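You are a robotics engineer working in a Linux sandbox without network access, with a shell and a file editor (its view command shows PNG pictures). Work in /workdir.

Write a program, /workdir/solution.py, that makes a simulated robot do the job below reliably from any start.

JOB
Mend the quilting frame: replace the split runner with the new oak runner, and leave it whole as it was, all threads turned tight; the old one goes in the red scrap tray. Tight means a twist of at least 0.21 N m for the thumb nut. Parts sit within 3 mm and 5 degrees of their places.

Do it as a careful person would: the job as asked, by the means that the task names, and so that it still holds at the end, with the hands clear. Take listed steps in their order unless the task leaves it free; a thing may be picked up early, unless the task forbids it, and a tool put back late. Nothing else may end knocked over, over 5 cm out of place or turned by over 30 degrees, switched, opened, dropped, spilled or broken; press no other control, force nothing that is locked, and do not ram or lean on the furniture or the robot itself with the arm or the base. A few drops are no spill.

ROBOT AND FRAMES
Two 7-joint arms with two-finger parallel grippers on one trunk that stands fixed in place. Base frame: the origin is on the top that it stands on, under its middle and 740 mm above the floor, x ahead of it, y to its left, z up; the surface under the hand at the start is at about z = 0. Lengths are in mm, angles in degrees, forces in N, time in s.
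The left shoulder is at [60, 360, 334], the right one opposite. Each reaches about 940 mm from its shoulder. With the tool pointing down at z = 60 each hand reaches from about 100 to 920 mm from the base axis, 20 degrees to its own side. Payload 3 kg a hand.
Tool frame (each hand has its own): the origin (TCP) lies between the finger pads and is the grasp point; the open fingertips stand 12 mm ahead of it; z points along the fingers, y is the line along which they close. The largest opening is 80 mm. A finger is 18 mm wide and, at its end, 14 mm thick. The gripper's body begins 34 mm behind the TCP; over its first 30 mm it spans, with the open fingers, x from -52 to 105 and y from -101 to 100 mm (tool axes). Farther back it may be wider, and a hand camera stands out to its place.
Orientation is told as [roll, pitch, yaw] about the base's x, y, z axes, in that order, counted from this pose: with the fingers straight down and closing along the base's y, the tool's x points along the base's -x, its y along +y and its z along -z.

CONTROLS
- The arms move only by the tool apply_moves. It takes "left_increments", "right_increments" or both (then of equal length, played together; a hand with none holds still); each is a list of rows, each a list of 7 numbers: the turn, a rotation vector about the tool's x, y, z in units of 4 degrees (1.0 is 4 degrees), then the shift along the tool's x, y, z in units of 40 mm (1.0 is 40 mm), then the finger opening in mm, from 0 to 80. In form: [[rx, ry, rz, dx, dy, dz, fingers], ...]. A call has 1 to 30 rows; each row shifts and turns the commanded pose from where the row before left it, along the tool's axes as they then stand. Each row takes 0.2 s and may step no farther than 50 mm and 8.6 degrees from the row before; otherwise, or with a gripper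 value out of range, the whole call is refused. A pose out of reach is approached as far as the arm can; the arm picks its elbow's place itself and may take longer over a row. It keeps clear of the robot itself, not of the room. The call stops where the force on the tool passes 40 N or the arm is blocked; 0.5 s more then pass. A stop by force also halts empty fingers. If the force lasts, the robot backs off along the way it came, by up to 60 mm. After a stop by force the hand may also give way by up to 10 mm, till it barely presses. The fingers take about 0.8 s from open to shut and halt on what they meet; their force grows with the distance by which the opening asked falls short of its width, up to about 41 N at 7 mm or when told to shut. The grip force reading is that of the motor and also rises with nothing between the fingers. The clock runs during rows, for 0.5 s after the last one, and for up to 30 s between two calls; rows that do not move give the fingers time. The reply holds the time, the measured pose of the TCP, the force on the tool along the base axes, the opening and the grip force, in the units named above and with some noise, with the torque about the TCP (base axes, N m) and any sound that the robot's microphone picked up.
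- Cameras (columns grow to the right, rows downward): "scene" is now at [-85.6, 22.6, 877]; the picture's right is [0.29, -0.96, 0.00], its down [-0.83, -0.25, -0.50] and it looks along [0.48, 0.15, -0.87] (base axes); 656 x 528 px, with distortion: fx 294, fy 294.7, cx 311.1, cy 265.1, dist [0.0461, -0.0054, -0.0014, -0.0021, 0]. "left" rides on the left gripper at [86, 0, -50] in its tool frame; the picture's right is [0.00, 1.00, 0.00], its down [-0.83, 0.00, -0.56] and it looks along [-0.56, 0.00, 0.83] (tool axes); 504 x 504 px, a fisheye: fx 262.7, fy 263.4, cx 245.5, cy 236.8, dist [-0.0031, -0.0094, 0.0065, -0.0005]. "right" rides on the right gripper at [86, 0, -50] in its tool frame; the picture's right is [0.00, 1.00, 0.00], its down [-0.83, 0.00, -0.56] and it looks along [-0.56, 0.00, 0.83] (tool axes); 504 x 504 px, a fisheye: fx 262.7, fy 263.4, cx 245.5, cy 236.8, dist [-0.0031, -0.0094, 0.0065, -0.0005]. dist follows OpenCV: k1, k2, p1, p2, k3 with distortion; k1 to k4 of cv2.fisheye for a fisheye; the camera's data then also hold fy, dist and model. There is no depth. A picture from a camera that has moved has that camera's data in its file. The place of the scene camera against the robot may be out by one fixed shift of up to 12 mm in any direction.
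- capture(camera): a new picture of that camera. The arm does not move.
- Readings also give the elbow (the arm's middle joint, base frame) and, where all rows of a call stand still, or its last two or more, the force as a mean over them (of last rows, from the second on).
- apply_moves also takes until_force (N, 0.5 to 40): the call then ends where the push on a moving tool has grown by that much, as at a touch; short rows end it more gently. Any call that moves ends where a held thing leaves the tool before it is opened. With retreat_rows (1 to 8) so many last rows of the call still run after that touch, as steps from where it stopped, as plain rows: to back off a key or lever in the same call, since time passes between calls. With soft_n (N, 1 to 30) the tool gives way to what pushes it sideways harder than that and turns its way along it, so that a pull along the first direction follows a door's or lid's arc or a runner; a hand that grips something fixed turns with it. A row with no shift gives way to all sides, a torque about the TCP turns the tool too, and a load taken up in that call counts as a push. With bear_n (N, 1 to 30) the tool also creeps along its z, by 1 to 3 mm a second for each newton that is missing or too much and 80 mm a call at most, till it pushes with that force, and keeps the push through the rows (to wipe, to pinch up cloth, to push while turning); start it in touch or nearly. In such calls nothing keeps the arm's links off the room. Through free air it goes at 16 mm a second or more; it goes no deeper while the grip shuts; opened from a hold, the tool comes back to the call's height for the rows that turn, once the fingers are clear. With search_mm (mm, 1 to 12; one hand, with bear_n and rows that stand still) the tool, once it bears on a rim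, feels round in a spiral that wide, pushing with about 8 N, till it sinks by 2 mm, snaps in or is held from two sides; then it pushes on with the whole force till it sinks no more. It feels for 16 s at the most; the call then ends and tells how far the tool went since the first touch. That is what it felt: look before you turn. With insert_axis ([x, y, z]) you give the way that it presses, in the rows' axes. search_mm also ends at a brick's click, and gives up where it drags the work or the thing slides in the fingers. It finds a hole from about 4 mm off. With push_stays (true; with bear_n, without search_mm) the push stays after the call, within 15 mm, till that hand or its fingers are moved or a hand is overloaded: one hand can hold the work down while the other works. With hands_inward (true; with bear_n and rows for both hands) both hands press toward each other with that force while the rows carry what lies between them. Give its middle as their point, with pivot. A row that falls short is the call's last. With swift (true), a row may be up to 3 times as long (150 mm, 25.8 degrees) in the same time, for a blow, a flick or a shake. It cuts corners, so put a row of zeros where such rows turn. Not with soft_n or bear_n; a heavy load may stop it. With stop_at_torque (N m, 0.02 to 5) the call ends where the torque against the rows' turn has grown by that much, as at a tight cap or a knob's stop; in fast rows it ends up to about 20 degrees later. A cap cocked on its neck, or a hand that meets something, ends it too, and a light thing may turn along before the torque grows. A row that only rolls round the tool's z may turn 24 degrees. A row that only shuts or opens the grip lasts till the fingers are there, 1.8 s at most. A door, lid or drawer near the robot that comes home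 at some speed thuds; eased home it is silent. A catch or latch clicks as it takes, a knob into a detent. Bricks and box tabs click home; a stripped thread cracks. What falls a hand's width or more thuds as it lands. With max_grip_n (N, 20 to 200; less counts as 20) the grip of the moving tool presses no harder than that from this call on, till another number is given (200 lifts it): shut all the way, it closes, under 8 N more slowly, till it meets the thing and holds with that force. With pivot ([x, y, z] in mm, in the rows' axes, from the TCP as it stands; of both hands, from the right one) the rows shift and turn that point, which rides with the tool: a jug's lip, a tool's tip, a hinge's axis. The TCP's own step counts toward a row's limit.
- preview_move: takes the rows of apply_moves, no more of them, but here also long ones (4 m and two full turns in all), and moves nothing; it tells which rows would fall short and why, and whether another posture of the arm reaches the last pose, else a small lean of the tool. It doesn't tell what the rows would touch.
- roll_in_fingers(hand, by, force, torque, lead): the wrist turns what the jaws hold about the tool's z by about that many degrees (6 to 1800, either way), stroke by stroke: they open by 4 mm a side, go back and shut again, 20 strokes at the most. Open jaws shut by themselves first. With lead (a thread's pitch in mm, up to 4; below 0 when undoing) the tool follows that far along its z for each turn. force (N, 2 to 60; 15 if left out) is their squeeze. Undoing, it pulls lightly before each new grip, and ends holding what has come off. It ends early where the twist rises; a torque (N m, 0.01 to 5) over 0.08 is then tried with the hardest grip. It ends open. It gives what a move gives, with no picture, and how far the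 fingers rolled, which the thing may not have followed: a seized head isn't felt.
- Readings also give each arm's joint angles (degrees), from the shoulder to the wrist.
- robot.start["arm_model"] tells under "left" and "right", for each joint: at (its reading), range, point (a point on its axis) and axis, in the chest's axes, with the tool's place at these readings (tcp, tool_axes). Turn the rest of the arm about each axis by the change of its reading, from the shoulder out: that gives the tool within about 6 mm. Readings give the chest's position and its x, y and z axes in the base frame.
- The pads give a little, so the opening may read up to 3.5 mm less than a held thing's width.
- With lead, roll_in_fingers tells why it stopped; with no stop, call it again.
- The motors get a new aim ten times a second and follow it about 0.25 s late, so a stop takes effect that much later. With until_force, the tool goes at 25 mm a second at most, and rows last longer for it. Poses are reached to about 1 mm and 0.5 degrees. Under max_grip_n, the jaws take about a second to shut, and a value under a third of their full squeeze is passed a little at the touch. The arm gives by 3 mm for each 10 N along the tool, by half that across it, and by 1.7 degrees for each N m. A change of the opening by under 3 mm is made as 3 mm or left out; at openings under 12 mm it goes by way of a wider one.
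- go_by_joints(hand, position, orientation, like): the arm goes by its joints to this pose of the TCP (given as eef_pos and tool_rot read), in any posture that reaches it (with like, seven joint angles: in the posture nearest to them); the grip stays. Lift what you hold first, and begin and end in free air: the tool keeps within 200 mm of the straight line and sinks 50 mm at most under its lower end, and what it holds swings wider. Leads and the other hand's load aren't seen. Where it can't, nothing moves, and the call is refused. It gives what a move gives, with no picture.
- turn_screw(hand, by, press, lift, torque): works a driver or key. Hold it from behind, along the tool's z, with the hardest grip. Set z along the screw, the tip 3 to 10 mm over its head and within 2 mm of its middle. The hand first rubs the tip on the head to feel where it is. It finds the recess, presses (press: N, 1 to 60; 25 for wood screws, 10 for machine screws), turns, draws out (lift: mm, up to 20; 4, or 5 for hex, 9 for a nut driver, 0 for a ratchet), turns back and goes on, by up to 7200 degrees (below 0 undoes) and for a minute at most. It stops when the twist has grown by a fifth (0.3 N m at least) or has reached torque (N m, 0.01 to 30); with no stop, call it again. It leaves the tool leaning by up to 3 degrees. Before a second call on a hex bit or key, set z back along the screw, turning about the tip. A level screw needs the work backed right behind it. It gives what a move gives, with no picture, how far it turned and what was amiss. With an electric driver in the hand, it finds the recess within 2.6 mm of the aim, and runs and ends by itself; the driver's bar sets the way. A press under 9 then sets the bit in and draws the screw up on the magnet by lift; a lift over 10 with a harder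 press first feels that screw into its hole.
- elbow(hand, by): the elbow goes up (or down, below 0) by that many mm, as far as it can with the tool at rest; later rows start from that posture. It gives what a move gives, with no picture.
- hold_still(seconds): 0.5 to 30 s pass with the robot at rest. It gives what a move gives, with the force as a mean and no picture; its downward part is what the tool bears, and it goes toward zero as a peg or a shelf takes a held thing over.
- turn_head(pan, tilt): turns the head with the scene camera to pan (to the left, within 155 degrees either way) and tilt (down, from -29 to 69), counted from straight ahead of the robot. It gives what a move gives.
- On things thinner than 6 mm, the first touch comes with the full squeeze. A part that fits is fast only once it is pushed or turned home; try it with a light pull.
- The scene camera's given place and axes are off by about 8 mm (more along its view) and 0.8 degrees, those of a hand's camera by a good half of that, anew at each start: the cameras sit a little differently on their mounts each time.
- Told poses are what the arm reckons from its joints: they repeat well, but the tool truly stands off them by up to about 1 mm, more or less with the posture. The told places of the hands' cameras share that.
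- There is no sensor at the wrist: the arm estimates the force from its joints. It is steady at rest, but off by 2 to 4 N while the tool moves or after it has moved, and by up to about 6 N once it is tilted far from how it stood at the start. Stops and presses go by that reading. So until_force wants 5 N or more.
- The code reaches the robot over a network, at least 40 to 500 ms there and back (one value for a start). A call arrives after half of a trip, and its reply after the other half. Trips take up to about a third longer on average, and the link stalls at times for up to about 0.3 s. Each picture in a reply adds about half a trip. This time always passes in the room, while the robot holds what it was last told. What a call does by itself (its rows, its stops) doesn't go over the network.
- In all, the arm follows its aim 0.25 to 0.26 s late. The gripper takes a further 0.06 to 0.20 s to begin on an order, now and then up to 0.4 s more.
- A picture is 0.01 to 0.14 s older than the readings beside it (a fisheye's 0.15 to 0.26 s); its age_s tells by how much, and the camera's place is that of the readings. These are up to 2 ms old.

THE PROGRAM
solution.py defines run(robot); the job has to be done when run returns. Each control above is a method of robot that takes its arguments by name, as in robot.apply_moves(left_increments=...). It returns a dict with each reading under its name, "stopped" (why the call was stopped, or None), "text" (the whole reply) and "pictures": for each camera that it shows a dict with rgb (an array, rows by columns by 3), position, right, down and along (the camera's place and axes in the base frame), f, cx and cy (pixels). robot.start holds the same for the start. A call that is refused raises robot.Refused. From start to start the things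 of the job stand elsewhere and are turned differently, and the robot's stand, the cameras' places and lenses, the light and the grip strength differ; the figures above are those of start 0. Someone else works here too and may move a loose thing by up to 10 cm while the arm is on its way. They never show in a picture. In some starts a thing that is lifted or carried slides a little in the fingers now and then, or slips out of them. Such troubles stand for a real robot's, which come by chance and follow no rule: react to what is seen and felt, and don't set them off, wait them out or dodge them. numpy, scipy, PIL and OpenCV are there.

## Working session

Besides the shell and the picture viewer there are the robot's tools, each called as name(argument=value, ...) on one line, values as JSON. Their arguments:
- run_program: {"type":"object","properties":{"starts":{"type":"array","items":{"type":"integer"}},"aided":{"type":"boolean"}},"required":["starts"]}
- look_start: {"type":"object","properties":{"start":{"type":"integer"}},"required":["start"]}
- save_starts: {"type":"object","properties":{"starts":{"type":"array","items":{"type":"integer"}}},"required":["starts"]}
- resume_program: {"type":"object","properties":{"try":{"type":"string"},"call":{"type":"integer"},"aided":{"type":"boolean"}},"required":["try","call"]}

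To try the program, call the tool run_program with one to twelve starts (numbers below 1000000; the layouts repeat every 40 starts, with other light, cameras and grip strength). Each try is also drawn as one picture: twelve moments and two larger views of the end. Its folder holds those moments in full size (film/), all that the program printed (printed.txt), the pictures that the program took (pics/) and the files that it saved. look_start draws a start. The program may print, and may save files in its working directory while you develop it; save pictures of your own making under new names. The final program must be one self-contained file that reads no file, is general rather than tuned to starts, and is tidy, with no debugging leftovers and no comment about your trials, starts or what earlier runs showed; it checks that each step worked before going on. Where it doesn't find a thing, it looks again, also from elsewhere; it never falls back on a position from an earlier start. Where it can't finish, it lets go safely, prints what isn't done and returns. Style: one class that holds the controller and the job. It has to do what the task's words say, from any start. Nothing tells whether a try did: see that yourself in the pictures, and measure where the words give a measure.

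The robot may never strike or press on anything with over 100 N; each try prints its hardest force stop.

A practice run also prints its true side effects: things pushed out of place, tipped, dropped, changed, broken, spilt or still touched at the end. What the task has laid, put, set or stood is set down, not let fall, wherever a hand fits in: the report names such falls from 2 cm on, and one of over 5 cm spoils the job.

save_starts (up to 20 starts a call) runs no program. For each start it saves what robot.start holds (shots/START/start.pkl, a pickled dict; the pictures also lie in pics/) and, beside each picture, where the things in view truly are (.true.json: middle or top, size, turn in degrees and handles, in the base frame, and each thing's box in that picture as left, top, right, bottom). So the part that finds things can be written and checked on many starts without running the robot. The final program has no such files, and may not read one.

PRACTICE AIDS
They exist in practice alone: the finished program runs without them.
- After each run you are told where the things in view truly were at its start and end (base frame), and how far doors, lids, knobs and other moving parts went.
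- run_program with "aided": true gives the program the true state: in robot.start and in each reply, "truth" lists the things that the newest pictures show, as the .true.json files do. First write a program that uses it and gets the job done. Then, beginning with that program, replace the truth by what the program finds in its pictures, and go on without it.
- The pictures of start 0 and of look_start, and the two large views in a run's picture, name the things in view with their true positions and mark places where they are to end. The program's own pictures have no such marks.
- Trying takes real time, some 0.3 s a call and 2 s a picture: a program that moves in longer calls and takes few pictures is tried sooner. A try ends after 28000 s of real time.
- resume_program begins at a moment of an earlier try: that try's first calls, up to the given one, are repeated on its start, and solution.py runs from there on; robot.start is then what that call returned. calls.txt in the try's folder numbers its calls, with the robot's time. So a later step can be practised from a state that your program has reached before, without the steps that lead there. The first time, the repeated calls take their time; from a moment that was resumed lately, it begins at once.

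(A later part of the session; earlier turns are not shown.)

View /workdir/dev/out.png

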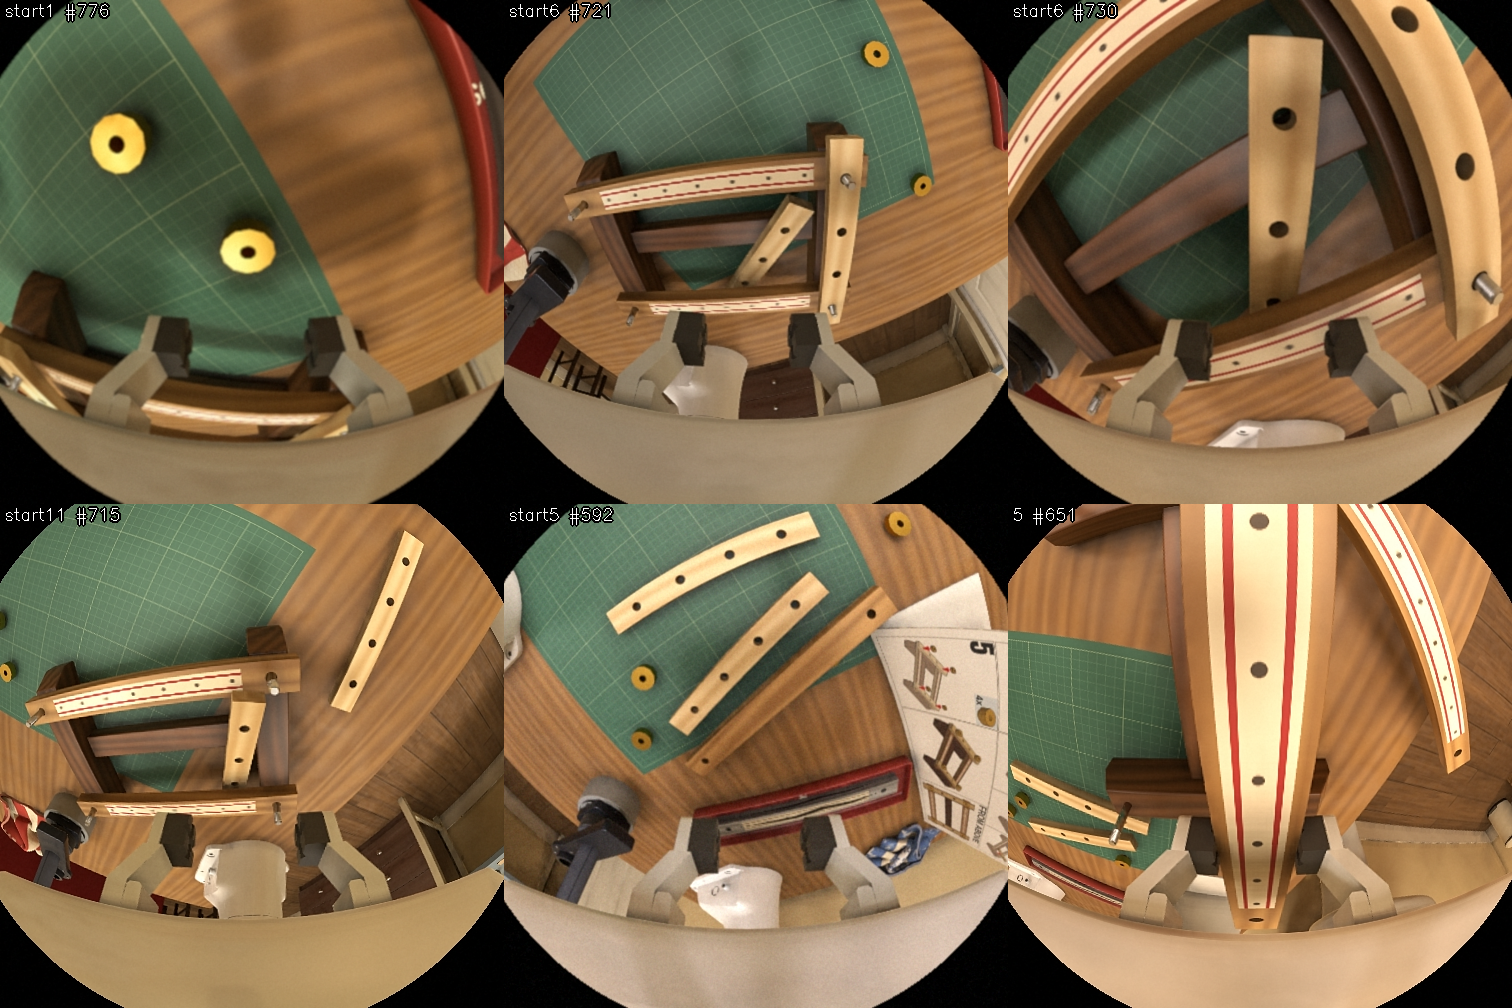

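```bash
cd /workdir/dev; ls; wc -l src/*.py; cat build.sh; cat src/b_job.py | sed -n 1,420p
```

```text
0_plan.png
16_plan.png
17_plan.png
20_plan.png
61_plan.png
67_plan.png
base.py
base2.py
build.sh
build_drop.sh
cal006.npy
cam.py
e1.py
e2.py
ed.py
edit1.py
geo.py
geo2.py
kin.py
leaf.png
m.png
m2.png
m_a.png
m_b.png
mont.py
out.png
p0.txt
p1.txt
p2.txt
rp.py
s_job.py
s_mech.py
shotsheet.py
src
src_v1
src_v2
src_v3
src_v4
src_v5
surv.py
surveys.pkl
t.py
t1.py
t2.py
t3.py
t4.py
t5.py
t6.py
t7.py
t_cal.py
t_dims.py
t_ground.py
t_plan.py
t_scene.py
truth.py
viz.py
x_dither.py
  428 src/a_vision.py
 1207 src/b_job.py
   73 src/c_debug.py
   67 src/d_drop.py
 1775 total
#!/bin/bash
cd /workdir/dev
if [ "$1" = final ]; then cat src/a_vision.py src/b_job.py > ../solution.py; else cat src/a_vision.py src/b_job.py src/c_debug.py > ../solution.py; fi
python3 -m py_compile ../solution.py && rm -rf ../__pycache__ && wc -l ../solution.py


# ---------------------------------------------------------------- the robot and the job

HANDS = {'right': 1, 'left': -1}
OTHER = {'right': 'left', 'left': 'right'}
TRAVEL = 150.0                  # height of the TCP between places
REACH = (310.0, 770.0)          # from the shoulder, with the fingers down
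LIMBS = np.hypot([316.0, 384.0], 82.5)  # upper arm and forearm
WRIST_AT = np.array([-88.0, 207.0])     # the forearm's end from the TCP, outward and up
WRIST = (-197.0, 103.0)         # the part of the last joint's range that is used
REST = (5.0, 330.0, 560.0)      # azimuth outward, distance from the shoulder and height of a resting hand
MEETING = (450.0, 0.0, 400.0)   # where one hand passes a part to the other
FACING = [5.0, -16.0, 4.0, 149.0, 97.0, 84.0, -43.0]    # the joints of an arm whose hand points at the other one
OPEN, AJAR = 44.0, 38.0         # openings of the fingers: to come down round a part, and to turn past a nut
TIP = 38.0                      # how far the open hand goes sideways to tip a part off its side
PITCH = 1.25                    # of the thread
THREAD_TOP = 89.7               # height of a nut's underside where it leaves the thread
STROKE = 300.0                  # of the wrist
TIGHT = (0.28, 0.23)            # N m that a nut has to be felt to hold, early and after many strokes; 0.21 is asked
LIGHT, FIRM, FULL = 22.0, 42.0, 200.0   # N: grips; the light one slips over a nut that has come home
AWKWARD = 25.0                  # the cost of a grip from which on another way is sought
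MAP_MIDDLE, MAP_HALF, MAP_CELL = np.array([400.0, 50.0]), 130, 5.0
LEVEL = (10, 10, 1.5, 0.1, 0.1, 5)      # how far the six numbers of a fit may go for a thing that lies flat
LOOSE = (10, 10, 8, 1, 1, 5)
FLAT = (10, 10, 0.1, 0.1, 0.1, 5)
FAR = (20, 20, 5, 0.5, 0.5, 5)
FALLEN = (10, 10, 10, 6, 10, 5)
IN_FINGERS = (2, 1, 5, 0.7, 5, 1.5)

HAND_POINTS = np.array([(x, s * y, z) for s in SIDES for xs, ys, z in
                        [((-9, 9), (22, 36), -12), ((-12, 12), (62,), 15), ((-35, -12, 12, 35), (101,), 34),
                         ((-40, 45), (30, 55, 80), 34), ((-60, -80, -105), (35,), 34), ((52, -105), (10,), 34),
                         ((0,), (70,), 34)] for x in xs for y in ys], float)


def footprint(form):
    x, y = np.meshgrid(np.linspace(-1, 1, max(3, int(form.half[0] / 12))), (-1, 1))
    return np.c_[x.ravel() * form.half[0], y.ravel() * form.half[1], np.zeros(x.size)]


def raised(matrix, z):
    """The same pose at height z."""
    return pose(z=z - matrix[2, 3]) @ matrix


def levelled(matrix, z):
    return pose(*matrix[:2, 3], z, heading(matrix))


def apart(first, second):
    return np.linalg.norm(first[:2, 3] - second[:2, 3])


def distance_from(mask):
    return MAP_CELL * cv2.distanceTransform((~mask).astype(np.uint8), cv2.DIST_L2, 5).clip(0, 999)


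def without_specks(mask):
    return cv2.morphologyEx(mask.astype(np.uint8), cv2.MORPH_OPEN, np.ones((5, 5))) > 0


def part(name, forms, seat=None):
    """A part is mounted at its seat on the stand, is held with a grip, or lies at its pose; it waits on its spot."""
    return SimpleNamespace(name=name, forms=forms, form=forms[0], seat=seat, mounted=seat is not None, pose=None,
                           spot=None, grip=None, looks=None, first_looks=None, lost=False, fallen=False)


class FrameMender:
    """Drives the two arms through the repair, finding everything in the cameras' pictures."""

    def __init__(self, robot):
        self.robot = robot
        self.state = dict(robot.start)
        chest = np.array(self.state['chest position'])
        self.shoulder = {hand: chest + self.state['arm_model'][hand]['point'][0] for hand in HANDS}
        self.aim = {hand: self.reading(hand) for hand in HANDS}
        self.opening = {hand: min(80.0, self.state[hand + '_grip_width']) for hand in HANDS}
        self.held = dict.fromkeys(HANDS)
        self.resting = dict.fromkeys(HANDS, False)
        self.correction = {camera: np.zeros(6) for camera in ('scene', *HANDS)}
        self.mount = {hand: np.linalg.inv(self.reading(hand)) @ view_of(self.state['pictures'][hand], np.zeros(6)).told
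                      for hand in HANDS}
        self.bias = {hand: np.eye(4) for hand in HANDS}
        self.calibrated = set()

        self.nuts = [part(f'thumb nut {k + 1}', NUTS, pose(s * STUD_X, t * STUD_Y, STRETCHER_TOP))
                     for k, (s, t) in enumerate(product(SIDES, SIDES))]
        self.stretchers = [part(f'stretcher {k + 1}', STRETCHERS, pose(s * STUD_X, 0, RUNNER_TOP, 90))
                           for k, s in enumerate(SIDES)]
        self.sound = part('sound runner', RUNNERS, pose(0, STUD_Y, FOOT_TOP))
        self.split = part('split runner', SPLIT_RUNNERS, pose(0, -STUD_Y, FOOT_TOP))
        self.new = part('new runner', RUNNERS, self.split.seat)
        self.new.mounted = False
        self.tray = part('scrap tray', [TRAY])
        self.parts = [*self.nuts, *self.stretchers, self.sound, self.split, self.new, self.tray]
        self.stand = None
        self.leaflet = None
        self.maps = None
        self.slid = []
        self.shunned = []
        self.barred = []

    # ------------------------------------------------------------ arms

    def call(self, name, **arguments):
        reply = getattr(self.robot, name)(**arguments)
        self.state.update(reply)
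        return reply

    def reading(self, hand):
        roll, pitch, yaw = self.state[hand + '_tool_rot']
        return pose(*self.state[hand + '_eef_pos'], yaw, pitch, roll)

    def tool(self, hand):
        """The hand's pose, in agreement with its camera."""
        return self.reading(hand) @ self.bias[hand]

    def check_hold(self, hand):
        """Raises if a held part is no longer between the fingers."""
        thing = self.held[hand]
        if thing is not None and abs(self.state[hand + '_grip_width'] - 2 * thing.form.half[1]) > 4.5:
            self.let_go(hand, 0)
            thing.lost = True
            raise RuntimeError(f'{thing.name} slipped out of the fingers')

    def play(self, hand, steps, **options):
        """Plays steps, each six numbers of a nudge and an opening. Tells whether they ran to their end."""
        self.resting[hand] = False
        for first in range(0, len(steps), 30):
            some = np.array(steps[first:first + 30], float)
            rows = np.c_[some[:, 3:6] * [-1, 1, -1] / 4, some[:, :3] * [-1, 1, -1] / 40, some[:, 6]]
            reply = self.call('apply_moves', **{hand + '_increments': rows.tolist()}, **options)
            self.opening[hand] = some[-1, 6]
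            for step in some:
                self.aim[hand] = self.aim[hand] @ nudge(step)
            miss = difference(self.aim[hand], self.reading(hand))
            stopped = reply['stopped'] or np.linalg.norm(miss[:3]) > 6 or np.linalg.norm(miss[3:]) > 4
            if stopped:
                self.aim[hand] = self.reading(hand)
            self.check_hold(hand)
            if stopped:
                return False
        return True

    def pause(self, hand, opening=None, **options):
        """Stands still for a row, or till the fingers are at a new opening."""
        return self.play(hand, [[0] * 6 + [self.opening[hand] if opening is None else opening]], **options)

    def trace(self, hand, path, **options):
        return self.play(hand, [[*difference(a, b), self.opening[hand]] for a, b in zip(path, path[1:])], **options)

    def shift(self, hand, change, pace=25.0, **options):
        """Nudges the aim along a straight line, by pace mm a row at the most."""
        count = int(max(1, np.ceil(np.linalg.norm(change[:3]) / pace), np.ceil(np.linalg.norm(change[3:]) / 7)))
        return self.trace(hand, [nudge(np.asarray(change) * k / count) for k in range(count + 1)], **options)

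    def glide(self, hand, target, pace=25.0, **options):
        return self.shift(hand, difference(self.aim[hand], target @ np.linalg.inv(self.bias[hand])), pace, **options)

    def rise(self, hand, by, pace=25.0, **options):
        return self.shift(hand, difference(self.aim[hand], pose(z=by) @ self.aim[hand]), pace, **options)

    def settle(self, hand, target):
        """Goes to a pose nearby and works off what the joints' friction leaves."""
        for gain in (1.0,) + (0.7,) * 4 + (0.5,) * 9:
            error = difference(self.tool(hand), target)
            if np.linalg.norm(error[:2]) < 0.3 and np.all(np.abs(error[2:]) < [1.5, 0.6, 0.6, 0.14]):
                break
            self.shift(hand, gain * error, 12.0)

    def touch_down(self, hand, lowest, force=5.0):
        """Lowers the hand gently till it meets something or its TCP is at lowest; gives the height reached."""
        self.rise(hand, lowest - self.tool(hand)[2, 3], 1.8, until_force=force)
        return self.tool(hand)[2, 3]

    def circle_down(self, hand, depth, radius):
        """Lowers the hand along a helix that ends on its own axis, so that a hole can find its stud."""
        share = np.linspace(0, 1, 29)
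        sway = radius * np.minimum(1, 7 * np.minimum(share, 1 - share)) * np.exp(9j * np.pi * share)
        path = [pose(*point) @ self.aim[hand] for point in np.c_[sway.real, sway.imag, -depth * share].round(1)]
        self.trace(hand, path, until_force=10.0)

    def station(self, hand, tool):
        """A level hand's azimuth and distance from its shoulder, its height and its last joint's angle."""
        x, y = tool[:2, 3] - self.shoulder[hand][:2]
        azimuth = np.degrees(np.arctan2(y, x))
        middle = np.mean(WRIST)
        wrist = middle + wrap(HANDS[hand] * (azimuth - heading(tool)) - middle)
        return np.array([azimuth, np.hypot(x, y), tool[2, 3], wrist])

    def at_station(self, hand, station):
        azimuth, radius, z, wrist = station
        x, y = self.shoulder[hand][:2] + radius * np.array([np.cos(np.radians(azimuth)), np.sin(np.radians(azimuth))])
        return pose(x, y, z, azimuth - HANDS[hand] * wrist)

    def slopes(self, hand, station):
        """How steeply upper arm and forearm rise at a station, with the elbow up in the arm's own plane."""
        out, up = station[1:3] + WRIST_AT - [0, self.shoulder[hand][2]]
        span = np.hypot(out, up)
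        bends = np.arccos(np.clip((LIMBS ** 2 + span ** 2 - LIMBS[::-1] ** 2) / (2 * LIMBS * span), -1, 1))
        return np.degrees(np.arctan2(up, out) + bends * SIDES)

    def sweep(self, hand, start, end):
        """The poses that a hand passes while its joints turn evenly from one station to another."""
        stations = np.linspace(start, end, 12)
        slopes = np.radians(np.linspace(self.slopes(hand, start), self.slopes(hand, end), 12))
        wrists = np.c_[np.cos(slopes) @ LIMBS, np.sin(slopes) @ LIMBS + self.shoulder[hand][2]]
        stations[:, 1:3] = wrists - WRIST_AT
        return [self.at_station(hand, station) for station in stations]

    def lean(self, hand, station):
        """By how much too far an elbow that is drawn back stands out to its side, where a wall may be."""
        behind = max(0.0, -LIMBS[0] * np.cos(np.radians(self.slopes(hand, station)[0])))
        return max(0.0, HANDS[hand] * behind * np.sin(np.radians(station[0])) - 50)

    def by_joints(self, hand, target, like):
        """Goes by the joints to a pose. Tells whether it got there."""
        orientation = Rotation.from_matrix(target[:3, :3]).as_euler('xyz', degrees=True)
        try:
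            reply = self.call('go_by_joints', hand=hand, position=target[:3, 3].tolist(),
                              orientation=orientation.tolist(), like=[float(angle) for angle in like])
        except self.robot.Refused:
            return False
        self.resting[hand] = False
        self.aim[hand] = self.reading(hand) if reply['stopped'] else target
        self.check_hold(hand)
        return not reply['stopped']

    def swing(self, hand, station):
        upper, fore = self.slopes(hand, station)
        like = [HANDS[hand] * station[0], 75.4 - upper, 0, 26.8 + upper - fore, 0, 77.8 + fore, station[3]]
        return self.by_joints(hand, self.at_station(hand, station), like)

    def routes(self, hand, start, end):
        """Ways to a station, each a list of stations; first that which keeps the hand and its load clearest."""
        obstacles, thing = self.obstacles(), self.held[hand]
        load = np.empty((0, 3)) if thing is None else carry(thing.grip, footprint(thing.form))
        points = np.vstack([HAND_POINTS, load])

        def cost(stations):
            tools = [tool for a, b in zip([start, *stations], stations) for tool in self.sweep(hand, a, b)]
            gaps = np.array([self.gap(carry(tool, points), obstacles) for tool in tools])
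            lean = sum(self.lean(hand, self.station(hand, tool)) for tool in tools)
            return (np.maximum(0, 25 - gaps) + 10 * np.maximum(0, 8 - gaps)).sum() + 5 * lean + 5 * len(stations)

        least = cost([end])
        if least < 15:
            yield [end]
        routes = [] if least < 15 else [[end]]
        for share, radius, higher in product((0, 0.5, 1), (None, 340, 420, 560), (0, 90)):
            hub = start + share * (end - start)
            hub[1:3] = radius or hub[1], min(hub[2] + higher, REST[2])
            routes.append([np.r_[hub[:3], start[3]], np.r_[hub[:3], end[3]], end])
        yield from sorted(routes, key=cost)

    def lift(self, hand):
        height = self.tool(hand)[2, 3]
        return height > TRAVEL - 5 or self.rise(hand, TRAVEL - height)

    def go(self, hand, end):
        """Lifts a hand and brings it to a station, by another way if the first fails."""
        for rank in (0, 1, 3, 6):
            self.lift(hand)
            route = next(islice(self.routes(hand, self.station(hand, self.tool(hand)), end), rank, None))
            if all(self.swing(hand, station) for station in route):
                return
        self.barred.append((hand, self.at_station(hand, end)))
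        raise RuntimeError(f'the {hand} arm found no way')

    def travel(self, hand, target):
        """Brings a hand over the things on the table to a level pose that is no lower than TRAVEL."""
        self.rest(OTHER[hand])
        self.lift(hand)
        target = levelled(target, max(TRAVEL, target[2, 3]))
        start, end = self.station(hand, self.tool(hand)), self.station(hand, target)
        near = np.linalg.norm(target[:3, 3] - self.tool(hand)[:3, 3]) < 100 and abs(end[3] - start[3]) < 30
        if not (near and self.glide(hand, target)):
            self.go(hand, end)

    def rest(self, hand):
        """Puts an arm up and to its own side, out of the other's way and of the scene camera's view."""
        if not self.resting[hand]:
            self.go(hand, np.array([-HANDS[hand] * REST[0], *REST[1:], 0.0]))
            self.resting[hand] = True

    # ------------------------------------------------------------ room to work

    def where(self, thing, stand=None):
        return (self.stand if stand is None else stand) @ thing.seat if thing.mounted else thing.pose

    def obstacles(self, without=(), stand=None, frame=True):
        """The upright solids round the work: robot, frame, loose things and the spots kept for them."""
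        stand = self.stand if stand is None else stand
        placed = [(solid(33, 33, 0, 900, axis=2), np.eye(4)), (solid(76, 76, 0, 108, axis=2), np.eye(4))]
        placed += [(solid(95, 95, 0, 420, axis=2), pose(*shoulder[:2])) for shoulder in self.shoulder.values()]
        if self.leaflet is not None:
            placed += [(body, self.leaflet) for body in LEAFLET_SOLIDS]
        if frame and stand is not None:
            placed += [(body, stand) for body in STAND.solids]
        for thing in self.parts:
            if any(thing is other for other in without):
                continue
            lies = thing.grip is None and (frame and stand is not None if thing.mounted else thing.pose is not None)
            places = [self.where(thing, stand) if lies and not thing.lost else None, thing.spot]
            placed += [(thing.form.solids[0], matrix) for matrix in places if matrix is not None]
        middles = np.array([carry(matrix, body.middle) for body, matrix in placed])
        halves = np.array([body.half for body, _ in placed])
        return SimpleNamespace(middle=middles[:, :2], half=halves[:, :2], top=middles[:, 2] + halves[:, 2],
                               axes=np.array([matrix[:2, :2] for _, matrix in placed]),
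                               round=np.array([body.axis == 2 for body, _ in placed]))

    def on_map(self, name, points):
        cells = np.round((points[:, :2] - MAP_MIDDLE) / MAP_CELL).astype(int).clip(-MAP_HALF, MAP_HALF) + MAP_HALF
        return getattr(self.maps, name)[cells[:, 1], cells[:, 0]]

    def gap(self, points, obstacles):
        """The least level distance of the points from anything that stands as high as they are."""
        local = np.einsum('pki,kij->pkj', points[:, None, :2] - obstacles.middle, obstacles.axes)
        over = np.abs(local) - obstacles.half
        distance = np.where(obstacles.round, np.linalg.norm(local, axis=2) - obstacles.half[:, 0],
                            np.linalg.norm(over.clip(0), axis=2) + over.max(2).clip(None, 0))
        gap = np.where(points[:, 2:] < obstacles.top + 2, distance, 999).min()
        if self.maps is not None:
            for name, height in (('clutter', 70), ('tall', 300)):
                gap = min(gap, np.where(points[:, 2] < height, self.on_map(name, points), 999).min())
        return gap

    def strain(self, hand, tool, obstacles, margin=10.0, any_wrist=False):
        """By how many mm a hand's pose is out of reach or too near to something; 0 if it is good."""
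        station, points = self.station(hand, tool), carry(tool, HAND_POINTS)
        radius, wrist, place, shoulder = station[1], station[3], tool[:2, 3], self.shoulder[hand][:2]
        other = self.shoulder[OTHER[hand]][:2]
        nearest = shoulder + (place - shoulder) * np.clip(-shoulder @ (place - shoulder) / radius ** 2, 0, 1)
        parked = other + REST[1] * np.array([np.cos(np.radians(REST[0])), HANDS[hand] * np.sin(np.radians(REST[0]))])
        excess = [REACH[0] - radius, radius - REACH[1], 150 - np.linalg.norm(points[:, :2] - other, axis=1).min(),
                  170 - np.linalg.norm(place - parked), 40 - place[0], self.lean(hand, station),
                  105 - np.linalg.norm(nearest), 2 * (margin - self.gap(points, obstacles))]
        excess += [AWKWARD for name, failed in self.barred
                   if name == hand and apart(failed, tool) < 40 and abs(wrap(heading(failed) - heading(tool))) < 20]
        if not any_wrist:
            excess += [10 * (WRIST[0] - wrist), 10 * (wrist - WRIST[1])]
        return np.maximum(0, excess).sum()

    def goals(self, thing, target, stand=None):
        """The poses that a part may take at its 'seat', its 'spot' or in the 'tray', each with a cost."""
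        stand = self.stand if stand is None else stand
        if target == 'tray':
            place = self.tray.pose @ pose(z=4)
        else:
            place = stand @ thing.seat if target == 'seat' else thing.spot
        if not thing.form.round:
            reversed_cost = 6 if thing.form is STRETCHER and target == 'seat' else 0
            return [(place, 0), (place @ pose(yaw=180), reversed_cost)]
        outward = np.degrees(np.arctan2(*(place[:2, 3] - stand[:2, 3])[::-1]))
        return [(pose(*place[:3, 3], outward + turn), abs(turn) / 100 * (target == 'seat'))
                for turn in range(-180, 180, 30)]

    def wrist_way(self, hand, tool):
        return abs(self.station(hand, tool)[3] - self.state[hand + '_joint angles'][6])

    def best_goal(self, hand, grip, goals, obstacles):
        """The cost of the goal that a hand best brings a part to, and that goal."""
        hold = np.linalg.inv(grip)
        return min(((cost + self.strain(hand, goal @ hold, obstacles) + self.wrist_way(hand, goal @ hold) / 500, goal)
                    for goal, cost in goals), key=lambda option: option[0])

    def best_grip(self, thing, source, goals, obstacles, hands=HANDS):
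        """The hand and grip with which a part is best taken at source and brought to one of the goals.

        A goal out of reach counts only so much, since the other hand can take the part over from the table.
        """
        offsets = [offset for offset in (0, 20, -20, 40, -40, 60, -60)
                   if offset == 0 or abs(offset) <= thing.form.half[0] - 90]
        depth, options = thing.form.depth, []
        for hand, offset in product(hands, offsets):
            cost = abs(offset) / 15 + (0 if hand in self.calibrated else 1) + 0.2 * self.resting[hand]
            if options and cost >= min(option.cost for option in options):
                continue
            if thing.form.round:
                tools = [pose(*source[:2, 3], source[2, 3] + depth, yaw) for yaw in range(0, 360, 30)]
                grips = [pose(z=-depth)] * len(tools)
                if thing.mounted:
                    cost += max(self.strain(hand, tool, obstacles, any_wrist=True) for tool in tools)
            else:
                grips = [pose(offset, 0, -depth, yaw) for yaw in (0, 180)]
                tools = [source @ np.linalg.inv(grip) for grip in grips]
            onward = [self.best_goal(hand, grip, goals, obstacles)[0] if goals else 0 for grip in grips[:2]]
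            for k, (tool, grip) in enumerate(zip(tools, grips)):
                own = self.strain(hand, tool, obstacles) + self.wrist_way(hand, tool) / 500
                own += min(onward[k % 2], AWKWARD + 5)
                options.append(SimpleNamespace(hand=hand, tool=tool, grip=grip, cost=cost + own))
        return min(options, key=lambda option: option.cost)

    def handiness(self, thing, place, obstacles):
        """How much more it costs each hand than the better one to get at a part in a place."""
        costs = np.array([self.best_grip(thing, place, [], obstacles, [hand]).cost for hand in HANDS])
        return costs - costs.min()

    def keep_spot(self, thing):
        """Chooses bare table near the frame for a part to wait on, handy for bringing it there and for fetching it."""
        seat, obstacles, outline_ = self.stand @ thing.seat, self.obstacles([thing, self.tray]), footprint(thing.form)
        fetch = self.handiness(thing, self.goals(thing, 'tray' if thing is self.split else 'seat')[0][0], obstacles)
        if thing.grip is None:
            bring = self.handiness(thing, self.where(thing), obstacles)
        else:
            bring = np.array([0 if self.held[hand] is thing else np.inf for hand in HANDS])
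        obstacles = self.obstacles([thing])
        grid = np.array(list(product(range(-440, 441, 20), repeat=2))) + self.stand[:2, 3]
        grid = grid[self.on_map('bare', grid) >= 30]
        costs = np.linalg.norm(grid - seat[:2, 3], axis=1) / 100
        reach = np.min([np.linalg.norm(grid - shoulder[:2], axis=1) for shoulder in self.shoulder.values()], 0)
        costs += ((380 - reach).clip(0) + (reach - 670).clip(0) + (240 - np.linalg.norm(grid, axis=1)).clip(0)) / 25
        for place in self.shunned:
            costs += (100 - np.linalg.norm(grid - place, axis=1)).clip(0)
        if self.leaflet is not None:
            local = np.abs((grid - self.leaflet[:2, 3]) @ self.leaflet[:2, :2]) - LEAFLET_SOLIDS[0].half[:2]
            costs += (170 - np.linalg.norm(local.clip(0), axis=1)).clip(0) / 12
        yaws = (0,) if thing.form.round else heading(seat) + np.arange(0, 180, 22.5)
        best, room = (np.inf, None), 18.0 + TIP * (thing.form.roll == 90)
```

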